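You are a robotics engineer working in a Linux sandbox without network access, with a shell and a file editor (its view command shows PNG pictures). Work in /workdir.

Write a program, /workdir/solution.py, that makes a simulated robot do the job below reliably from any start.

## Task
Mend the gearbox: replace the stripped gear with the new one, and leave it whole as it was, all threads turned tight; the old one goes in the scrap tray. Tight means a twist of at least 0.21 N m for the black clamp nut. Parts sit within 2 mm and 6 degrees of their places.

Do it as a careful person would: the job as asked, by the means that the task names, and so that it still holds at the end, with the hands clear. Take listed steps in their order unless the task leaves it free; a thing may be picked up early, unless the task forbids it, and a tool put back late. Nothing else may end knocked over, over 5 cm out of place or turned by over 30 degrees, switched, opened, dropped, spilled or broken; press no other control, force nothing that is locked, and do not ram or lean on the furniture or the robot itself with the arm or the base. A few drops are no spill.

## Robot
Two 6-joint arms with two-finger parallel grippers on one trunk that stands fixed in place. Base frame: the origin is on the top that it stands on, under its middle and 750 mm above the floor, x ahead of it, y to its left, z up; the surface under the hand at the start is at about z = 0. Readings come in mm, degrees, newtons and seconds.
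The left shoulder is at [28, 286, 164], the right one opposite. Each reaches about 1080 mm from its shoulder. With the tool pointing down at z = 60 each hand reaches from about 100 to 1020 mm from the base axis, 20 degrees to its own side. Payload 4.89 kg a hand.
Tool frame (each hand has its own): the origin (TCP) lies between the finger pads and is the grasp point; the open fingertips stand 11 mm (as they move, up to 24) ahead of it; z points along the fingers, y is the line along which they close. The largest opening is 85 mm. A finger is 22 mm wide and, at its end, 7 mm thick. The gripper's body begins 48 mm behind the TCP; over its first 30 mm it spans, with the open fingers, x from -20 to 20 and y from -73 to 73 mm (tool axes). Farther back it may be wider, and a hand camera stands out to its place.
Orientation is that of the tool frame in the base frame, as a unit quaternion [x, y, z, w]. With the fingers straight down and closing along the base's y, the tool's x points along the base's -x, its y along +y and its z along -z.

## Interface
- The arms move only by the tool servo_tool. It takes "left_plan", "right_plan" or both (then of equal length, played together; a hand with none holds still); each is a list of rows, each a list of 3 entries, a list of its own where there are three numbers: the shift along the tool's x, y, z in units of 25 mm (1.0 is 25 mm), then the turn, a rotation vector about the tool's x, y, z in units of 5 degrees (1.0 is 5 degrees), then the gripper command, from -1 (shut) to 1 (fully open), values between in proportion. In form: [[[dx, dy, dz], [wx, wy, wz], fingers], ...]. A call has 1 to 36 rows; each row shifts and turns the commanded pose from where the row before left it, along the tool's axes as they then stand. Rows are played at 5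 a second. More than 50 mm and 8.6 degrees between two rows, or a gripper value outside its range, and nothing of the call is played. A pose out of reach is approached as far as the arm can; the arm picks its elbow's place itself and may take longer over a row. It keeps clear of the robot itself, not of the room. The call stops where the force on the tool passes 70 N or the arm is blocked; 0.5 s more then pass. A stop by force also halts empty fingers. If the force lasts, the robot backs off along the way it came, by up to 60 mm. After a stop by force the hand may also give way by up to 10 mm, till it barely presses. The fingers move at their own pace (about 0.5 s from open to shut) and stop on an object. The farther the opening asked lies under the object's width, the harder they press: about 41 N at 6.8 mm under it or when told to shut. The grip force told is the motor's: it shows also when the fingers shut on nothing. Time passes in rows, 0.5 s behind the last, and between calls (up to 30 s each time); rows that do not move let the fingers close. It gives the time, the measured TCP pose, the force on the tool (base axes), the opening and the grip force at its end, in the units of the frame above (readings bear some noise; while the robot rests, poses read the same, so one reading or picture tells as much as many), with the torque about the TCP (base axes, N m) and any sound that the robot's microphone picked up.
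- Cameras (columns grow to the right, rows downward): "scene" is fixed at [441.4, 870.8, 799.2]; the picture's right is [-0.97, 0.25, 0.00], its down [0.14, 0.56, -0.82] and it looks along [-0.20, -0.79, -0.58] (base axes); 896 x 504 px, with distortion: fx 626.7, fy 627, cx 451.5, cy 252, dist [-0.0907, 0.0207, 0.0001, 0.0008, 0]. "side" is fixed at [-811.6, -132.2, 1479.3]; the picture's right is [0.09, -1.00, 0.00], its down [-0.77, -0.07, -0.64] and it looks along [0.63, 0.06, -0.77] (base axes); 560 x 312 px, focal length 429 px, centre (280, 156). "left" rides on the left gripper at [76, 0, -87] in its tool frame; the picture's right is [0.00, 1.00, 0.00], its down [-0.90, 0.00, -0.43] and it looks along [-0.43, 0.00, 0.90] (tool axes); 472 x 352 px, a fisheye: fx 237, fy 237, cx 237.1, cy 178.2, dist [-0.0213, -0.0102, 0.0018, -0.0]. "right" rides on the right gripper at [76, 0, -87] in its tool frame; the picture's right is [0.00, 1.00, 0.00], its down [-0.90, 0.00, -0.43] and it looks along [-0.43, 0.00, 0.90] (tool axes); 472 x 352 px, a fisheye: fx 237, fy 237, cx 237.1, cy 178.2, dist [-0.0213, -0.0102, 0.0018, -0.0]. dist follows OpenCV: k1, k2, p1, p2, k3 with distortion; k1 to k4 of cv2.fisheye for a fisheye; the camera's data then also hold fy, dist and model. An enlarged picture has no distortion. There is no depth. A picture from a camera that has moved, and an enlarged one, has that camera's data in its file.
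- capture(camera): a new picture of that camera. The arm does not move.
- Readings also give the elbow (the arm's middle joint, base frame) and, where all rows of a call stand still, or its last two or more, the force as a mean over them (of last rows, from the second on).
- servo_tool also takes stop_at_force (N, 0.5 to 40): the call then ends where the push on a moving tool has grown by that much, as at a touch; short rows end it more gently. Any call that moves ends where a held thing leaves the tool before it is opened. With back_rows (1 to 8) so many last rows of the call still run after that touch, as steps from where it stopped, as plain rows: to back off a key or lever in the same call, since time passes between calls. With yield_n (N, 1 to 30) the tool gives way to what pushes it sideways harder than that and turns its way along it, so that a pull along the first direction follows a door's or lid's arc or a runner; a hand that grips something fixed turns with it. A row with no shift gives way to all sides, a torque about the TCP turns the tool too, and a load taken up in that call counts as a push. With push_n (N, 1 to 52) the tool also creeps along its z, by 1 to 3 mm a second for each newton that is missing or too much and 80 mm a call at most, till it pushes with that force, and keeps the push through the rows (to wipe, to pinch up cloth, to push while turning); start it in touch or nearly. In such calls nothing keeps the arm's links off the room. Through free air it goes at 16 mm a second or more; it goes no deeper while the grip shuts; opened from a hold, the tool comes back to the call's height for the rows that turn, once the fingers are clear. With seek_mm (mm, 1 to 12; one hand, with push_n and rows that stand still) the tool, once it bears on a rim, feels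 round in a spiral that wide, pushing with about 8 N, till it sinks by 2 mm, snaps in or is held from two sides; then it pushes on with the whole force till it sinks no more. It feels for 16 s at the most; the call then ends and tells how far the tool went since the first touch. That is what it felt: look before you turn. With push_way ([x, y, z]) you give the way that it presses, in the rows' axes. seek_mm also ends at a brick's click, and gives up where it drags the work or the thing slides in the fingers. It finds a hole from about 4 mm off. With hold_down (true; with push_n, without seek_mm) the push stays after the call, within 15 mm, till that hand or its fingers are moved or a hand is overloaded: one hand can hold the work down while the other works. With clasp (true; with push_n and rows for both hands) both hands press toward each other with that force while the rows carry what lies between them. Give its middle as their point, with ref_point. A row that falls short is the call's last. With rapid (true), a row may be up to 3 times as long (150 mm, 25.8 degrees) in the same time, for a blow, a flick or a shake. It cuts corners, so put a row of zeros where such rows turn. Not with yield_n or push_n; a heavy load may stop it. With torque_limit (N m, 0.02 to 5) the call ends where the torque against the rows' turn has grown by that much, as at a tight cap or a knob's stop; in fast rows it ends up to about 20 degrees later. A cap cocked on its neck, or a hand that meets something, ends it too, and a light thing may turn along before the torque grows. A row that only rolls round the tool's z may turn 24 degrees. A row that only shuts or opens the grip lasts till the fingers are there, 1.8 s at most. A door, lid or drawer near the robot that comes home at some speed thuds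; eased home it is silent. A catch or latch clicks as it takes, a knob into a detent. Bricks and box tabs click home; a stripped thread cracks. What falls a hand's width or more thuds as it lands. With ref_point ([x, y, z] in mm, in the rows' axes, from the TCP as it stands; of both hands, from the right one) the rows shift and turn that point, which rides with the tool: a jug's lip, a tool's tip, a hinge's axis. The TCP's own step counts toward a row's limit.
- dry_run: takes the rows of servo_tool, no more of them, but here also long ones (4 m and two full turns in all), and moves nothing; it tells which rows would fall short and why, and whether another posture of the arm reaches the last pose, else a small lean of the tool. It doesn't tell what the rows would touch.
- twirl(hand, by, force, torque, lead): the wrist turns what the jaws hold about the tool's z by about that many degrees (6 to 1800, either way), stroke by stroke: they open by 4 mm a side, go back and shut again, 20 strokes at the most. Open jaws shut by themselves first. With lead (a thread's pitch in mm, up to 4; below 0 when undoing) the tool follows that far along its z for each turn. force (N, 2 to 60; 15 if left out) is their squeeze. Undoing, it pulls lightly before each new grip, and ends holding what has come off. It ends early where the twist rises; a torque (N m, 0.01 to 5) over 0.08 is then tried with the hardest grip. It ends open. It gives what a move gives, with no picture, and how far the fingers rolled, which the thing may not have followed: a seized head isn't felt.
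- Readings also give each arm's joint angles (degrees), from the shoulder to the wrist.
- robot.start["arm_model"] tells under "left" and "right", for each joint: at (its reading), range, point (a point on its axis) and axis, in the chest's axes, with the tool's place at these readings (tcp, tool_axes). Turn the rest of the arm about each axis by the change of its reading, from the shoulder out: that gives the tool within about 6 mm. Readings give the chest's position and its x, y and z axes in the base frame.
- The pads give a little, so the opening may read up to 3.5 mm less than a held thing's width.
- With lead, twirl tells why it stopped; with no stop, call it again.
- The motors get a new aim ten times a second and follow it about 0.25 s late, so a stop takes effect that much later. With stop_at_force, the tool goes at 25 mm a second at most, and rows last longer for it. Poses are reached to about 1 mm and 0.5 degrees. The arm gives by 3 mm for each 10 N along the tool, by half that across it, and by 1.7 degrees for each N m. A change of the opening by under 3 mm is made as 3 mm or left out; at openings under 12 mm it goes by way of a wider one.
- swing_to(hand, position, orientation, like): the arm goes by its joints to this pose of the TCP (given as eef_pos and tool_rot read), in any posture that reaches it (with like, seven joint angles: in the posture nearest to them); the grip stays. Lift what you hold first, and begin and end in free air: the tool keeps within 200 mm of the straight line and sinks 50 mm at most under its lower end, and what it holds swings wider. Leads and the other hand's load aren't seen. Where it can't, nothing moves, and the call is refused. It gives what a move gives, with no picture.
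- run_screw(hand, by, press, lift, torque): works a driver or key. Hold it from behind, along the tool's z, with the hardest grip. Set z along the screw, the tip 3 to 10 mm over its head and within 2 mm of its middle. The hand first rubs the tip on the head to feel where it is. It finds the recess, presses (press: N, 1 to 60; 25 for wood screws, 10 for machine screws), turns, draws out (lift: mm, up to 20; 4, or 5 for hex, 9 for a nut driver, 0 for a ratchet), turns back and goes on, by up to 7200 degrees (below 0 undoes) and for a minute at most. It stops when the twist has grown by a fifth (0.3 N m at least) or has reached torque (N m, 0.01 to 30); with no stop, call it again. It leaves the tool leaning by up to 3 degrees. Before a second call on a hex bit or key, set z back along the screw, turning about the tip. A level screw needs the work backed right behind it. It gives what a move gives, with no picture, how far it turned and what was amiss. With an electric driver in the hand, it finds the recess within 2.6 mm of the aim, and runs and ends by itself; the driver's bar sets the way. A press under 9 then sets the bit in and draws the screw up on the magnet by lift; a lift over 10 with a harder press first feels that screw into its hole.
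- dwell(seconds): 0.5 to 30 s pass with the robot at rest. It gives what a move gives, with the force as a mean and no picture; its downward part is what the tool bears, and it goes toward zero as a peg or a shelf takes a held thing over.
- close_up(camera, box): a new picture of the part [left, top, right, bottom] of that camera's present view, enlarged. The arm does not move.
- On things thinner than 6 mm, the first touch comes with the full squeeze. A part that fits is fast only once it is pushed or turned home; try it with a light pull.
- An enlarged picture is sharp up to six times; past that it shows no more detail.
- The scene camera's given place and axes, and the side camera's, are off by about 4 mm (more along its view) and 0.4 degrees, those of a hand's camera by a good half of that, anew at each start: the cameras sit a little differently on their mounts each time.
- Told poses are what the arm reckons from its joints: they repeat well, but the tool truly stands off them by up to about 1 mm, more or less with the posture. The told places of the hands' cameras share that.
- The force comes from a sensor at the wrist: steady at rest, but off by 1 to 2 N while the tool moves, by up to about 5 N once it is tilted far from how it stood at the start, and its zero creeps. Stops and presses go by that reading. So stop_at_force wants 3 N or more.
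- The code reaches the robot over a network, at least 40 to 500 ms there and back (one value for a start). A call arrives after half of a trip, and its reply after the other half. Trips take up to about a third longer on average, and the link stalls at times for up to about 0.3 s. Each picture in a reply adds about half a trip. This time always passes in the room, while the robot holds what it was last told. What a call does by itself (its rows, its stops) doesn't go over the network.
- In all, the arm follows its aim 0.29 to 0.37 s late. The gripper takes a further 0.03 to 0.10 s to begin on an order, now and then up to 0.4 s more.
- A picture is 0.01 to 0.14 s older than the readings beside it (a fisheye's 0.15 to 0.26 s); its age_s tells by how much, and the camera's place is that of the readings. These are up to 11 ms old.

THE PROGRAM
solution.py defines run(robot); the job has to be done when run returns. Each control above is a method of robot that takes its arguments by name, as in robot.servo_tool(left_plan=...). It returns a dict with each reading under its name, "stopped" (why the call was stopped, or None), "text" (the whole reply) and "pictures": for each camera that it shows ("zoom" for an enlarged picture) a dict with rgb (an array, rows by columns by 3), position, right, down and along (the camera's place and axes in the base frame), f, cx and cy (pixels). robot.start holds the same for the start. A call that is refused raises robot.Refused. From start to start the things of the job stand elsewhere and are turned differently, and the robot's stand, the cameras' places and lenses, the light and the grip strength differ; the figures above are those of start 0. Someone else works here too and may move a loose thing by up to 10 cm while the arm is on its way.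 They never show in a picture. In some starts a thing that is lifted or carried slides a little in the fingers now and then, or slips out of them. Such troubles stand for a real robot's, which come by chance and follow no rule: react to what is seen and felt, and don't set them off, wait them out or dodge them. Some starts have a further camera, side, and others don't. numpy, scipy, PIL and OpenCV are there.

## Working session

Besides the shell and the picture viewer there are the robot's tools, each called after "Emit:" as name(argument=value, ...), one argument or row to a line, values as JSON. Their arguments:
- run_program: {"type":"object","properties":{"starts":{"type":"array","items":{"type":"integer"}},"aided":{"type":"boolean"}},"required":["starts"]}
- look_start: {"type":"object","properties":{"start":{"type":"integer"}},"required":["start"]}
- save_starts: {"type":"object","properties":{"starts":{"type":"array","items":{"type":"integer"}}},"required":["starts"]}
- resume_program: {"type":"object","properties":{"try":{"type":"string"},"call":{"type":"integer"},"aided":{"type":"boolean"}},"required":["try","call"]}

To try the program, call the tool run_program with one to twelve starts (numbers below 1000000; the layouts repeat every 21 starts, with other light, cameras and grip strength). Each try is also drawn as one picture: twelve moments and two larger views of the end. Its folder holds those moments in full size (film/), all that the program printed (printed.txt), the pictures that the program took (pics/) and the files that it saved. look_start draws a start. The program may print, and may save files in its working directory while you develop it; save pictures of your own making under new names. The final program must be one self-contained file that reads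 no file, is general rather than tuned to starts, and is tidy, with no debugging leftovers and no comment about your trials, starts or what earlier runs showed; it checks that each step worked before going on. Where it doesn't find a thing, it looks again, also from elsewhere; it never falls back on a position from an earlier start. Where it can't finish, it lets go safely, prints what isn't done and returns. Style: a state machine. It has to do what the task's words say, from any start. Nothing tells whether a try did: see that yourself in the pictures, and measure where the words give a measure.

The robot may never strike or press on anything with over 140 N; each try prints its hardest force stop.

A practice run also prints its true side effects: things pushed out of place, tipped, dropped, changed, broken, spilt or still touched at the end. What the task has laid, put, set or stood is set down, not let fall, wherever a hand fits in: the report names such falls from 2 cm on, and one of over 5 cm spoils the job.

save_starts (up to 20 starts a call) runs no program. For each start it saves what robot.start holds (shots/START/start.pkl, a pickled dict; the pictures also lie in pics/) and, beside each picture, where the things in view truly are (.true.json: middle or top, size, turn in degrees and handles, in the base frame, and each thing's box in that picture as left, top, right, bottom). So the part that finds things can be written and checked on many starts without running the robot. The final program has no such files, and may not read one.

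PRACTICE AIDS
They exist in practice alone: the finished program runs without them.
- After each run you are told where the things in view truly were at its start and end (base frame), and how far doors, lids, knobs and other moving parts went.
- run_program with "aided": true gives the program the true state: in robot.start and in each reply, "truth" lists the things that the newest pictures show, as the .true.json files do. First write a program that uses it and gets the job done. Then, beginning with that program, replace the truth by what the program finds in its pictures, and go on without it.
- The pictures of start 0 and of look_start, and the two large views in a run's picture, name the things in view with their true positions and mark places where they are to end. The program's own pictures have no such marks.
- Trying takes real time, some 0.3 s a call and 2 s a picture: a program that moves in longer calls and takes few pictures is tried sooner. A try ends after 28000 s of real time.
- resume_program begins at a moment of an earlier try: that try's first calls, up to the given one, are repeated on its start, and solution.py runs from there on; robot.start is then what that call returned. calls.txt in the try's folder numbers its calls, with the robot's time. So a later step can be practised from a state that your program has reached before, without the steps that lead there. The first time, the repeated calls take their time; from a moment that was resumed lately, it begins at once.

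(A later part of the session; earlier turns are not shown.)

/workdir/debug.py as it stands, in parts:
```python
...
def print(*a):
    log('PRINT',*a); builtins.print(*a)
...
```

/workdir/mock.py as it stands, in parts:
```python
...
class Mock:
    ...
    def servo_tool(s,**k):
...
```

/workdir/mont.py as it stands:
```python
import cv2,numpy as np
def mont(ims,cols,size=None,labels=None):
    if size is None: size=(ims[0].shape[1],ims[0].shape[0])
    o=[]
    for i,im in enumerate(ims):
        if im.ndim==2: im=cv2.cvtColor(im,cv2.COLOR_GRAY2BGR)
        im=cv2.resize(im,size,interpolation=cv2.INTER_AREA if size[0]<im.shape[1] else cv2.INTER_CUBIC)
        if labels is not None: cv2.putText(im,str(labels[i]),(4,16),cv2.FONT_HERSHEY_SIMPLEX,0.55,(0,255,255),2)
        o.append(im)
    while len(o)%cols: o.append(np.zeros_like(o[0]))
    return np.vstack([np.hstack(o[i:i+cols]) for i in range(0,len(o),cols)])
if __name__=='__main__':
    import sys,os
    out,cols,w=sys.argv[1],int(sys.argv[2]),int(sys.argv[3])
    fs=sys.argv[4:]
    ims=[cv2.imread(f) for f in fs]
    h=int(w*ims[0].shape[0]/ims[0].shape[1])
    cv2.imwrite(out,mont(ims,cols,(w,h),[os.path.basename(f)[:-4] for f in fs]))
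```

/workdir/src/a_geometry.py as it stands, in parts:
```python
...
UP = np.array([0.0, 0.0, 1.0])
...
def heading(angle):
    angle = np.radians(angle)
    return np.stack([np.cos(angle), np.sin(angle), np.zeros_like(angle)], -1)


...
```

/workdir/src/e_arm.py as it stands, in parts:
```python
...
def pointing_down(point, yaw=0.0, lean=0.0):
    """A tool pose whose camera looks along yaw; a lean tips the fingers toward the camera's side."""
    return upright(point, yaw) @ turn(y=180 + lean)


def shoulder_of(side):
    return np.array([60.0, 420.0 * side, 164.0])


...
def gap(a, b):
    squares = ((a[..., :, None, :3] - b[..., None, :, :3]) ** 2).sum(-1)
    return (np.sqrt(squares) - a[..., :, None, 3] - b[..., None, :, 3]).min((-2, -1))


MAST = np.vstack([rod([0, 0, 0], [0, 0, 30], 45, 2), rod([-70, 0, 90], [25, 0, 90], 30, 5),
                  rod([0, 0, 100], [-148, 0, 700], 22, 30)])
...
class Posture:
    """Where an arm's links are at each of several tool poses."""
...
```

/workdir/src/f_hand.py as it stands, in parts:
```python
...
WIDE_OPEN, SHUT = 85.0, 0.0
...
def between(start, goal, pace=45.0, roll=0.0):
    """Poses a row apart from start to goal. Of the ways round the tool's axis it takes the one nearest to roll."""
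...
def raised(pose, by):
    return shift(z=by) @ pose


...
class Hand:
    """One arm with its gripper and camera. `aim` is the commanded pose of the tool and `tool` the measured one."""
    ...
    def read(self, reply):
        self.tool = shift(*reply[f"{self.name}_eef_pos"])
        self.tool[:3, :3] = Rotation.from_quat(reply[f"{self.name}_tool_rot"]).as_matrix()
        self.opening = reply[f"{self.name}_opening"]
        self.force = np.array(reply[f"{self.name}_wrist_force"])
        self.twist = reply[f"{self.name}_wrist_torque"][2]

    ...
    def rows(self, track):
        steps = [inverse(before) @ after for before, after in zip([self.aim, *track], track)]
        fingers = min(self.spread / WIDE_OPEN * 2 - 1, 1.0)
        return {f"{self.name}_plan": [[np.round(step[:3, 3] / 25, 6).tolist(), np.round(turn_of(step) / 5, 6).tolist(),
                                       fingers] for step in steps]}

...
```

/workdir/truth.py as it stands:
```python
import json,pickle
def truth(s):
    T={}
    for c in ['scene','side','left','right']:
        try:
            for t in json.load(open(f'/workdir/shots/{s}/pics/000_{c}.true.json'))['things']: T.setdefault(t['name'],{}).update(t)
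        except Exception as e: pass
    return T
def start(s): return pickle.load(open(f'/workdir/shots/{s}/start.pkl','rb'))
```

View /workdir/runs/018_start54/film.png

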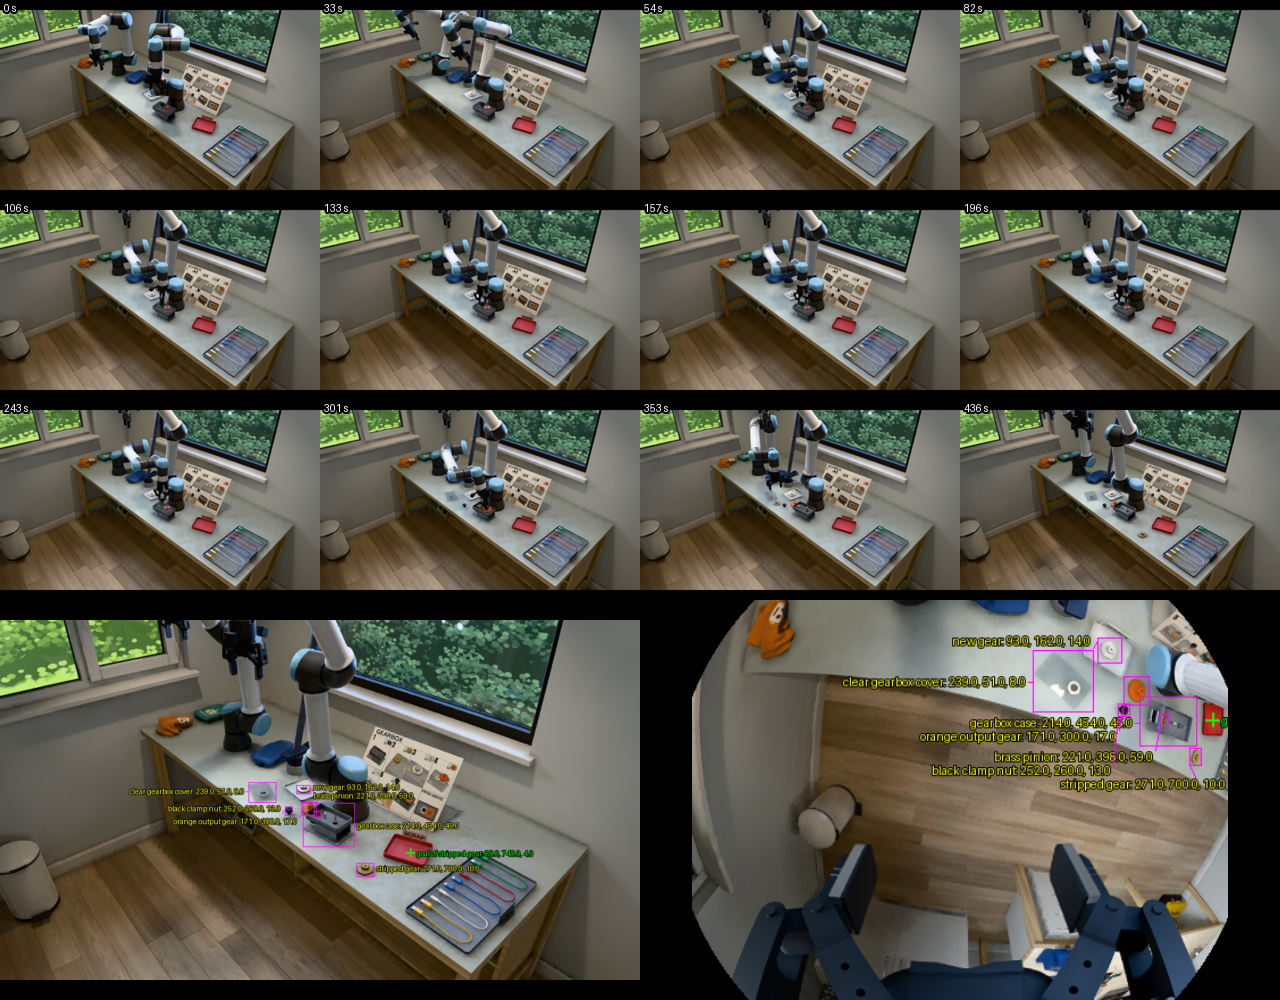

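```bash
cd /workdir && sed -n 366,430p runs/018_start54/log.txt | cut -c1-420; sed -n 236,262p runs/018_start54/calls.txt | cut -c1-200
```

```text
232/373       loc v32 n354 share 0.72 (273.2 181.6 2.8) y8.3 t0.0 d (3.0 0.8 14.8) 0.1
232/373       loc v32 n354 share 0.72 (273.2 181.6 2.9) y8.3 t0.0 d (3.0 0.8 11.9) 0.1
232/373       loc v32 n354 share 0.72 (273.2 181.6 2.9) y8.3 t0.0 d (3.0 0.8 8.9) 0.1
232/373       loc v32 n354 share 0.72 (273.2 181.6 2.9) y8.3 t0.0 d (3.0 0.8 5.9) 0.1
232/373       loc v32 n354 share 0.72 (273.3 181.6 2.9) y8.3 t0.0 d (3.0 0.8 2.9) 0.1
232/373       loc v32 n354 share 0.72 (273.3 181.6 3.0) y8.3 t0.0 d (3.0 0.8 -0.0) 0.1
232/373       loc v32 n354 share 0.72 (273.3 181.6 3.0) y8.3 t0.0 d (3.0 0.8 -3.0) 0.1
232/373       loc v32 n354 share 0.72 (273.3 181.6 3.0) y8.3 t0.0 d (3.0 0.8 -6.0) 0.1
232/373       loc v32 n354 share 0.72 (273.3 181.6 3.1) y8.3 t0.0 d (3.0 0.8 -8.9) 0.1
233/377     l 5  (268.8 180.4 152.0) q47 F (0.5 -0.1 0.8) T0.01 op 85.2 0.0
234/378     l 1  (268.8 180.4 152.0) q47 F (0.3 -0.1 0.8) T0.01 op 85.2 0.0
234/378   calibrate left None (1.15 -0.80 2.97) (-0.01 0.02 -0.00) err (1.0 0.2 0.1) y0 truetilt 0
235/378       loc v33 n354 share 0.72 (272.0 181.4 0.0) y8.3 t0.0 d (0.1 0.2 0.0) 0.0
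235/378       loc v33 n354 share 0.52 (270.8 180.9 4.0) y8.3 t0.0 d (-1.2 -0.3 0.0) 0.0
235/378   sight stripped gear None (272.0 181.4 0.0) y8.3 t0.0 err (1.0 0.4 0.1) y0 truetilt 0
235/378 STATE take stripped gear scrap left cpu53
235/378   plan left lean 0 w 26.6 (272.0 181.4 34.5) y-156.7 t180.0 taker None
236/381     l 5  (271.2 181.7 51.9) q47 F (0.3 0.3 1.2) T0.01 op 38.5 0.1
237/381       loc v34 n354 share 0.67 (271.3 181.2 0.0) y8.3 t0.0 d (-0.8 -0.3 0.0) 0.0
237/381       loc v34 n354 share 0.36 (268.9 180.2 4.0) y8.4 t0.0 d (-3.1 -1.2 0.0) 0.1
237/381   sight stripped gear None (271.3 181.2 0.0) y8.3 t0.0 err (0.3 0.2 0.1) y0 truetilt 0
237/381     settle (-0.06 0.51 -0.02) (0.11 0.02 -0.21)
238/384     l 5 {'stop_at_force': 6} (269.9 181.3 35.2) q47 F (0.6 0.3 1.0) T0.02 op 38.5 0.0
239/385     l 1  (270.0 181.3 35.3) q47 F (0.6 -0.1 1.1) T0.01 op 26.8 34.8
239/385 STATE lift stripped gear scrap left cpu55
240/387     l 6  (270.0 181.9 152.3) q47 F (0.4 0.1 0.0) T0.00 op 26.8 34.1
240/387 STATE set_down stripped gear scrap left cpu55
242/394     l 36  (211.1 578.7 331.2) q56 F (0.5 -0.2 0.5) T0.01 op 26.8 35.1 the left upper arm leant on something, up to 72 N hardest press of base, trunk or arm so far: 61 N stops so far: 1 stopped in row 25 (left hand): the arm was blocked (upper arm on something outside); the commanded pose is now the measured one
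242/394 PRINT set_down: the left arm found no free way
242/394 STATE recover stripped gear scrap left cpu56
242/394 STATE set_down stripped gear scrap left cpu56
244/396     r 3  (404.2 -375.3 649.1) q-0 F (0.8 0.3 -0.2) T0.00 op 85.2 0.2 the left upper arm leant on something, up to 51 N hardest press of base, trunk or arm so far: 61 N stops so far: 1
246/397     l 8  (211.0 579.2 330.5) q56 F (0.3 0.0 0.6) T0.01 op 26.8 34.6 the left upper arm leant on something, up to 65 N hardest press of base, trunk or arm so far: 61 N stops so far: 2 stopped in row 2 (left hand): the arm was blocked (upper arm on something outside); the commanded pose is now the measured one
246/397 PRINT set_down: the left arm found no free way
246/397 STATE recover stripped gear scrap left cpu56
246/397 STATE set_down stripped gear scrap left cpu56
248/399     r 4  (460.2 -287.0 649.6) q-0 F (-0.1 0.4 -0.6) T0.00 op 85.2 0.0 the left upper arm leant on something, up to 38 N hardest press of base, trunk or arm so far: 61 N stops so far: 2
250/400     l 15  (210.9 579.3 330.2) q56 F (0.4 0.1 0.5) T0.01 op 26.8 34.5 the left upper arm leant on something, up to 57 N hardest press of base, trunk or arm so far: 61 N stops so far: 3 stopped in row 2 (left hand): the arm was blocked (upper arm on something outside); the commanded pose is now the measured one
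250/400 PRINT set_down: the left arm found no free way
250/400 STATE recover stripped gear scrap left cpu56
250/400 STATE set_down stripped gear scrap left cpu56
252/401     r 3  (379.9 -286.9 649.8) q-0 F (0.3 0.4 -0.3) T0.00 op 85.2 0.0 the left upper arm leant on something, up to 37 N hardest press of base, trunk or arm so far: 61 N stops so far: 3
254/402     l 10  (209.8 580.2 328.6) q54 F (0.4 0.0 0.6) T0.01 op 26.8 34.5 the left upper arm leant on something, up to 50 N hardest press of base, trunk or arm so far: 61 N stops so far: 4 stopped in row 2 (left hand): the arm was blocked (upper arm on something outside); the commanded pose is now the measured one
254/402 PRINT set_down: the left arm found no free way
254/402 STATE recover stripped gear scrap left cpu57
254/402 STATE set_down stripped gear scrap left cpu57
256/405     r 7  (463.8 -541.1 647.5) q-0 F (0.3 0.3 -0.7) T0.01 op 85.2 0.0 the left upper arm leant on something, up to 44 N hardest press of base, trunk or arm so far: 61 N stops so far: 4
258/406     l 22  (209.3 595.5 298.3) q48 F (0.3 0.1 0.4) T0.01 op 26.8 34.6 the left upper arm leant on something, up to 101 N hardest press of base, trunk or arm so far: 96 N stops so far: 5 stopped in row 3 (left hand): the arm was blocked (upper arm on something outside); the commanded pose is now the measured one
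258/406 PRINT set_down: the left arm found no free way
258/406 STATE recover stripped gear scrap left cpu57
258/406 STATE set_down stripped gear scrap left cpu57
260/408     r 3  (463.5 -541.1 647.6) q-0 F (-0.3 0.7 -0.4) T-0.01 op 85.2 0.1 the left upper arm leant on something, up to 84 N hardest press of base, trunk or arm so far: 96 N stops so far: 6 stopped in row 1 (left hand): the arm was blocked (upper arm on something outside); the commanded pose is now the measured one
260/408 PRINT set_down: the right arm found no free way
260/408 STATE recover stripped gear scrap left cpu57
260/408 STATE set_down stripped gear scrap left cpu57
262/411     r 10  (390.7 -164.1 649.9) q1 F (-0.4 0.7 -0.6) T-0.01 op 85.2 0.0 the left upper arm leant on something, up to 85 N hardest press of base, trunk or arm so far: 96 N stops so far: 7 stopped in row 10 (left hand): the arm was blocked (upper arm on something outside); the commanded pose is now the measured one
262/411 PRINT set_down: the right arm found no free way
262/411 STATE recover stripped gear scrap left cpu57
262/411 STATE set_down stripped gear scrap left cpu57
264/412     r 3  (383.8 -164.8 650.3) q1 F (-0.8 0.1 0.7) T0.00 op 85.2 0.1 the left upper arm leant on something, up to 84 N hardest press of base, trunk or arm so far: 96 N stops so far: 8 stopped in row 2 (left hand): the arm was blocked (upper arm on something outside); the commanded pose is now the measured one
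264/412 PRINT set_down: the right arm found no free way
264/412 STATE recover stripped gear scrap left cpu57
264/412 STATE set_down stripped gear scrap left cpu57
266/413     l 8  (209.3 595.4 296.2) q48 F (0.1 0.2 0.8) T0.01 op 26.8 35.0 the left upper arm leant on something, up to 76 N hardest press of base, trunk or arm so far: 96 N stops so far: 9 stopped in row 2 (left hand): the arm was blocked (upper arm on something outside); the commanded pose is now the measured one
266/413 PRINT set_down: the left arm found no free way
236 381.4 s servo_tool
237 381.6 s close_up
238 383.9 s servo_tool
239 385.1 s servo_tool
240 387.1 s servo_tool
241 388.4 s dry_run
242 394.1 s servo_tool
243 394.3 s dry_run
244 395.7 s servo_tool
245 395.9 s dry_run
246 396.8 s servo_tool
247 397.0 s dry_run
248 398.6 s servo_tool
249 398.8 s dry_run
250 399.7 s servo_tool
251 400.0 s dry_run
252 401.4 s servo_tool
253 401.6 s dry_run
254 402.5 s servo_tool
255 402.8 s dry_run
256 405.0 s servo_tool
257 405.2 s dry_run
258 406.4 s servo_tool
259 407.1 s dry_run
260 407.9 s servo_tool
261 408.2 s dry_run
262 411.0 s servo_tool
```

```bash
cd /workdir && cat > /tmp/a.py <<'E'
import sys; sys.path.insert(0,'/workdir')
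from dev import *
for p in ([211,579,331],[209,595,298]):
    P=Posture(1,pointing_down(p,0)[None]); print(P.swing); print(P.root[0].round()[3:]); print(gap(P.whole,MAST))
E
python3 /tmp/a.py; python3 -c "
from truth import *
for k,t in truth(12).items(): print(k,t.get('centre',t.get('top')),t['size'],t['yaw'])"
cp solution.py /tmp/sol_keep.py
cat > solution.py <<'E'
def run(robot):
    print(robot.start['text'])
    robot.capture(camera='scene'); robot.capture(camera='right'); robot.capture(camera='left')
E
```

```text
[84.15]
[[ 98. 416. 164.  60.]
 [138. 412. 164.  60.]
 [177. 408. 164.  60.]
 [217. 404. 164.  60.]
 [197. 406. 164.  50.]
 [194. 376. 194.  50.]
 [191. 346. 224.  50.]
 [188. 316. 254.  50.]
 [185. 286. 283.  50.]
 [182. 255. 313.  50.]
 [179. 225. 343.  50.]
 [176. 195. 373.  50.]
 [173. 165. 403.  50.]
 [170. 135. 433.  50.]
 [166. 105. 462.  50.]]
[105.93]
[85.25]
[[ 98. 417. 164.  60.]
 [138. 414. 164.  60.]
 [178. 410. 164.  60.]
 [217. 407. 164.  60.]
 [198. 409. 164.  50.]
 [195. 379. 194.  50.]
 [193. 349. 225.  50.]
 [190. 319. 255.  50.]
 [188. 290. 285.  50.]
 [185. 260. 315.  50.]
 [183. 230. 346.  50.]
 [180. 200. 376.  50.]
 [178. 171. 406.  50.]
 [175. 141. 436.  50.]
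 [173. 111. 467.  50.]]
[113.98]
gearbox case [214.0, 450.0, 45.0] [170.0, 104.0, 90.0] 97.0
brass pinion [221.0, 395.0, 59.0] [27.0, 27.0, 10.0] 97.0
new gear [93.0, 162.0, 14.0] [59.0, 59.0, 20.0] 84.0
orange output gear [210.0, 482.0, 82.0] [75.0, 75.0, 33.0] 97.0
clear gearbox cover [214.0, 450.0, 84.0] [156.0, 92.0, 16.0] 97.0
black clamp nut [216.0, 435.0, 93.0] [30.0, 30.0, 26.0] 97.0
stripped gear [216.0, 435.0, 64.0] [59.0, 59.0, 20.0] 97.0
gears scrap [88.0, 740.0, 4.0] [144.0, 124.0] 112.0
```

Emit:
resume_program(
  try="018_start54",
  call=242,
  aided=true,
)

```text
start 54: the program ran to its end; ended at 395 s after 3 calls; force stops 0; side effects: gears case is still touched; gears worn is still touched; picture: runs/019_start54/film.png
truly, at the start (base frame, mm): gearbox case middle [214.0, 450.0, 45.0], turned 97.0 degrees; brass pinion middle [221.0, 395.0, 59.0], turned 97.0 degrees; new gear middle [93.0, 162.0, 14.0], turned 84.0 degrees; orange output gear middle [210.0, 482.0, 82.0], turned 97.0 degrees; clear gearbox cover middle [214.0, 450.0, 84.0], turned 97.0 degrees; black clamp nut middle [216.0, 435.0, 93.0], turned 97.0 degrees; stripped gear middle [216.0, 435.0, 64.0], turned 97.0 degrees; gears scrap top [88.0, 740.0, 4.0], turned 112.0 degrees
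truly, at the end (base frame, mm): gearbox case middle [214.0, 451.0, 45.0], turned 98.0 degrees; brass pinion middle [221.0, 396.0, 59.0], turned 98.0 degrees; new gear middle [93.0, 162.0, 14.0], turned 84.0 degrees; orange output gear middle [171.0, 300.0, 17.0], turned 97.0 degrees; clear gearbox cover middle [239.0, 51.0, 8.0], turned 67.0 degrees; black clamp nut middle [252.0, 260.0, 13.0], turned 21.0 degrees; stripped gear middle [210.0, 580.0, 306.0], turned 124.0 degrees; gears scrap top [88.0, 740.0, 4.0], turned 112.0 degrees; scrap tray middle [88.0, 740.0, 26.0], turned 112.0 degrees; gearbox leaflet middle [-156.0, 511.0, 133.0], turned 94.0 degrees
time: 394.1
left_eef_pos: [210.9, 579.0, 331.3]
left_tool_rot: [0.938, -0.346, -0.002, 0.003]
left_wrist_force: [0.5, -0.2, 0.5]
left_wrist_torque: [0.04, 0.06, 0.01]
left_opening: 26.8
left_finger_force: 34.8
left_joint angles: [-83.6, -45.0, 0.0, 118.9, 73.6, 90.4, 55.9]
left_elbow: [33.0, 121.2, 464.7]
right_eef_pos: [481.0, -395.6, 648.6]
right_tool_rot: [0.13, 0.991, 0.003, 0.0]
right_wrist_force: [-0.2, 0.2, -1.3]
right_wrist_torque: [0.0, -0.02, 0.01]
right_opening: 85.2
right_finger_force: 0.1
right_joint angles: [-15.3, 7.4, 0.0, 31.3, 38.6, 89.7, -0.3]
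right_elbow: [114.9, -427.9, 585.2]
left joints allow a turn about the tool's z of: [230.0, -120.0]
the left upper arm leant on something, up to 72 N
chest position: [0.0, 0.1, 164.1]
chest axes: [[1.0, 0.0001, 0.0004], [-0.0001, 1.0, 0.0007], [-0.0004, -0.0007, 1.0]]
hardest press of base, trunk or arm so far: 61 N
stops so far: 1
stopped in row 25 (left hand): the arm was blocked (upper arm on something outside); the commanded pose is now the measured one
```

```bash
cd /workdir && ls runs/019_start54/pics runs/019_start54/film | head -30; python3 - <<'E'
import cv2,glob
f=sorted(glob.glob('runs/019_start54/pics/*scene.png'))[-1]
im=cv2.imread(f); print(im.shape)
a=cv2.resize(im[100:400,330:630],None,fx=3,fy=3,interpolation=cv2.INTER_CUBIC)
f=sorted(glob.glob('runs/019_start54/pics/*right.png'))[-1]
b=cv2.imread(f); b=cv2.resize(b[0:150,322:472],(900,900),interpolation=cv2.INTER_CUBIC)
cv2.imwrite('v/a.jpg',cv2.hconcat([a,b]))
E
```

```text
runs/019_start54/film:
00_0s.png
01_33s.png
02_54s.png
03_82s.png
04_106s.png
05_133s.png
06_157s.png
07_196s.png
08_243s.png
09_301s.png
10_353s.png
11_395s.png

runs/019_start54/pics:
283_scene.json
283_scene.png
284_right.json
284_right.png
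285_left.json
285_left.png
(504, 896, 3)
```

View /workdir/v/a.jpg

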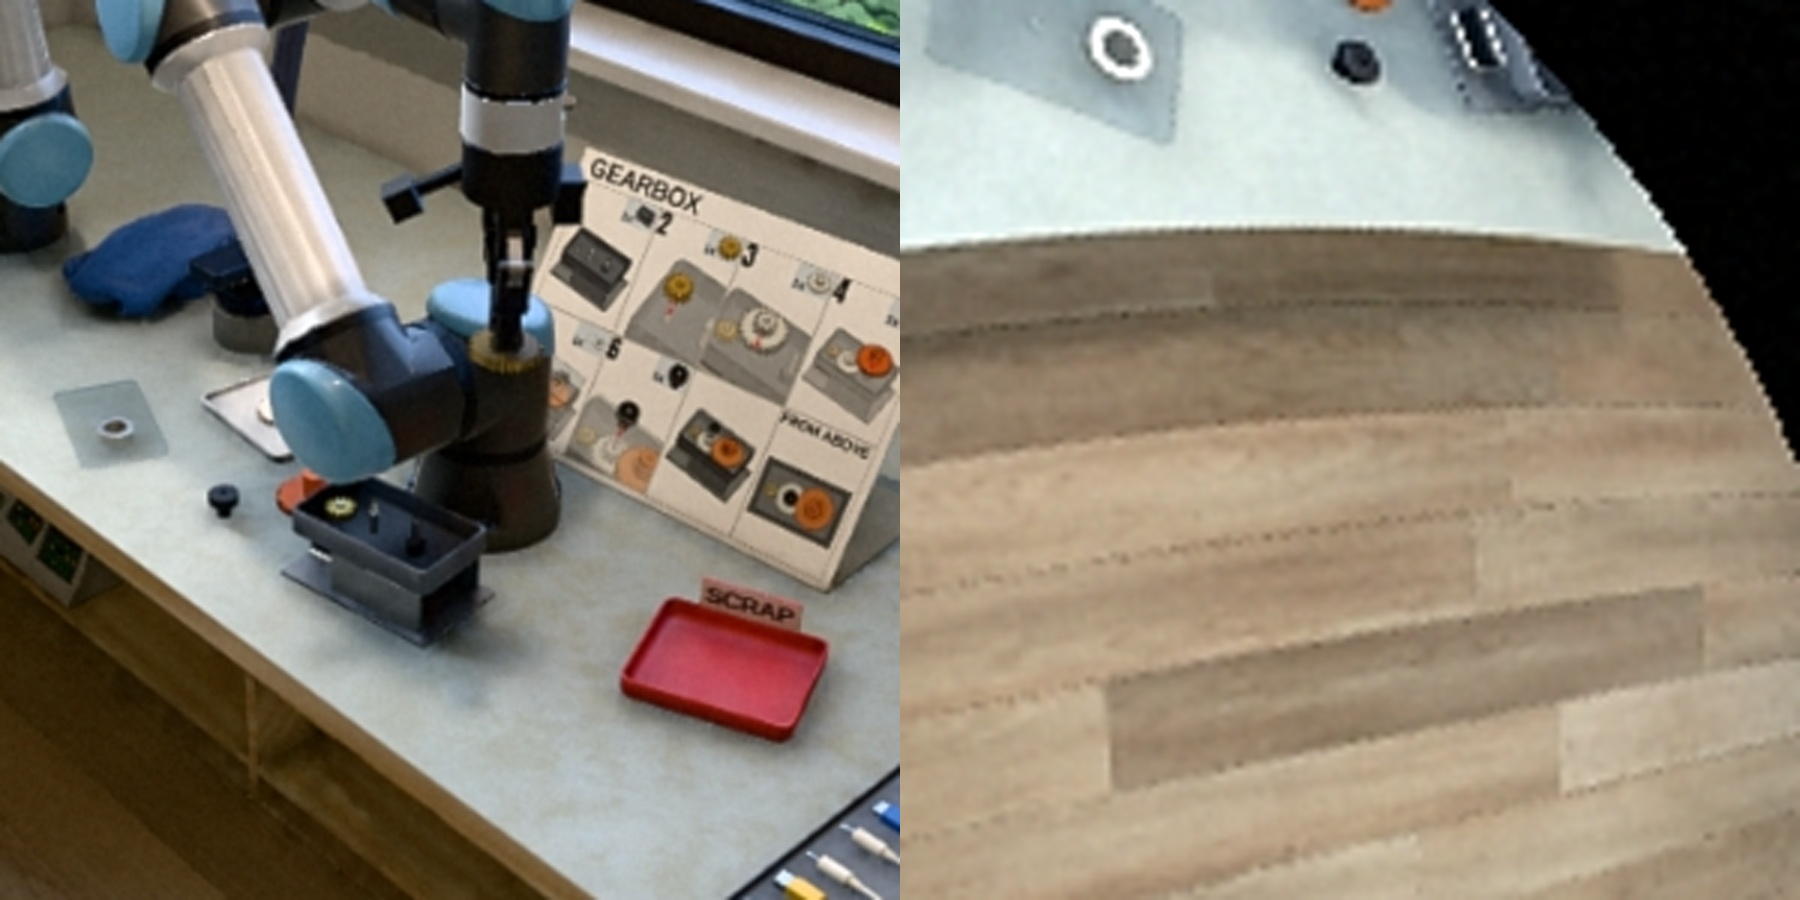

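```bash
cd /workdir && cat > x5.py <<'E'

def run(robot):
    h=Hand(robot,'left'); h.spread=SHUT
    def pose(swing,lean,z=330):
        out=heading(swing); e=shoulder_of(1)+425*(np.sin(np.radians(lean))*out+np.cos(np.radians(lean))*UP)
        dz=z+242-e[2]; p=e+(np.sqrt(392**2-dz**2)+100)*out+134*heading(swing-90.); p[2]=z
        return pointing_down(p,swing)
    def go(track,label):
        for i in range(0,len(track),36):
            r=robot.servo_tool(**h.rows(track[i:i+36])); h.read(r); h.aim=h.tool if r['stopped'] else track[i:i+36][-1]
            t=[l for l in r['text'].split('\n') if 'leant' in l or 'stopped' in l or 'touch' in l]
            if t: print(label,r['left_joint angles'][:4],t); return True
        return False
    go(between(h.aim,raised(h.aim,150)),'up')
    go(between(h.aim,pose(20.,0)),'out')
    go([pose(float(s),0) for s in range(24,72,4)],'swing')
    for s in range(72,112,2):
        if go([pose(s-1.,0),pose(float(s),0)],f'swing {s}'):
            go([pose(s-4.,0),pose(s-8.,0)],'back'); return
    print('swing free')
    cur=110
    for s in (111,103,119,95):
        go([pose(float(x),0) for x in np.linspace(cur,s,8)],'to'); cur=s
        for l in np.arange(-6,-50,-1.5):
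            if go(between(h.aim,pose(float(s),l),10),f'swing {s} lean {l}'): break
        go([pose(float(s),x) for x in np.linspace(l,0,12)[1:]],'back')
E
cat src/*.py x5.py > solution.py
```

```text
(no output)
```

Emit:
resume_program(
  try="018_start54",
  call=240,
  aided=true,
)

```text
start 54: the program crashed; ended at 387 s after 0 calls; force stops 0; side effects: gears worn is still touched; picture: runs/020_start54/film.png
truly, at the start (base frame, mm): gearbox case middle [214.0, 450.0, 45.0], turned 97.0 degrees; brass pinion middle [221.0, 395.0, 59.0], turned 97.0 degrees; new gear middle [93.0, 162.0, 14.0], turned 84.0 degrees; orange output gear middle [210.0, 482.0, 82.0], turned 97.0 degrees; clear gearbox cover middle [214.0, 450.0, 84.0], turned 97.0 degrees; black clamp nut middle [216.0, 435.0, 93.0], turned 97.0 degrees; stripped gear middle [216.0, 435.0, 64.0], turned 97.0 degrees; gears scrap top [88.0, 740.0, 4.0], turned 112.0 degrees
truly, at the end (base frame, mm): gearbox case middle [214.0, 449.0, 45.0], turned 97.0 degrees; brass pinion middle [221.0, 394.0, 59.0], turned 97.0 degrees; new gear middle [93.0, 162.0, 14.0], turned 84.0 degrees; orange output gear middle [171.0, 300.0, 17.0], turned 97.0 degrees; clear gearbox cover middle [239.0, 51.0, 8.0], turned 67.0 degrees; black clamp nut middle [252.0, 260.0, 13.0], turned 21.0 degrees; stripped gear middle [271.0, 182.0, 128.0], turned 8.0 degrees; gears scrap top [88.0, 740.0, 4.0], turned 112.0 degrees; spares tray middle [89.0, 162.0, 21.0], turned 84.0 degrees
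Traceback (most recent call last):
  File "solution.py", line 1872, in run
    h=Hand(robot,'left'); h.spread=SHUT
  File "solution.py", line 802, in __init__
    self.lens = self.view_of(robot.start["pictures"][name])
                             ~~~~~~~~~~~~~~~~~~~~~~~^^^^^^
KeyError: 'left'
```

```bash
cd /workdir && sed -i "s|    h=Hand(robot,'left'); h.spread=SHUT|    robot.start['pictures']=robot.capture(camera='left')['pictures']; h=Hand(robot,'left'); h.spread=SHUT|" x5.py && cat src/*.py x5.py > solution.py
```

```text
(no output)
```

Emit:
resume_program(
  try="018_start54",
  call=240,
  aided=true,
)

```text
start 54: the program ran to its end; ended at 404 s after 11 calls; force stops 0; side effects: gears worn is still touched; picture: runs/021_start54/film.png
truly, at the start (base frame, mm): gearbox case middle [214.0, 450.0, 45.0], turned 97.0 degrees; brass pinion middle [221.0, 395.0, 59.0], turned 97.0 degrees; new gear middle [93.0, 162.0, 14.0], turned 84.0 degrees; orange output gear middle [210.0, 482.0, 82.0], turned 97.0 degrees; clear gearbox cover middle [214.0, 450.0, 84.0], turned 97.0 degrees; black clamp nut middle [216.0, 435.0, 93.0], turned 97.0 degrees; stripped gear middle [216.0, 435.0, 64.0], turned 97.0 degrees; gears scrap top [88.0, 740.0, 4.0], turned 112.0 degrees
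truly, at the end (base frame, mm): gearbox case middle [214.0, 450.0, 45.0], turned 97.0 degrees; brass pinion middle [221.0, 395.0, 59.0], turned 97.0 degrees; new gear middle [93.0, 162.0, 14.0], turned 84.0 degrees; orange output gear middle [171.0, 300.0, 17.0], turned 97.0 degrees; clear gearbox cover middle [239.0, 51.0, 8.0], turned 67.0 degrees; black clamp nut middle [252.0, 260.0, 13.0], turned 21.0 degrees; stripped gear middle [326.0, 857.0, 304.0], turned 59.0 degrees; gears scrap top [88.0, 740.0, 4.0], turned 112.0 degrees; yellow plug middle [296.0, 946.0, 11.0], turned 0.0 degrees; yellow plug middle [252.0, 946.0, 11.0], turned 0.0 degrees; white plug middle [214.0, 946.0, 10.0], turned 0.0 degrees; white plug middle [170.0, 946.0, 10.0], turned 0.0 degrees; yellow lead middle [274.0, 1048.0, 7.0]; blue plug middle [132.0, 948.0, 9.0], turned 0.0 degrees; white lead middle [192.0, 1049.0, 7.0]; blue plug middle [88.0, 948.0, 9.0], turned 0.0 degrees
swing 82 [-81.4, 0.1, 0.0, 92.3] ['the left upper arm leant on something, up to 38 N', 'stopped in row 2 (left hand): the arm was blocked (upper arm on something outside); the commanded pose is now the measured one']
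back [-74.0, 0.2, 0.0, 92.3] ['the left upper arm leant on something, up to 27 N']
```

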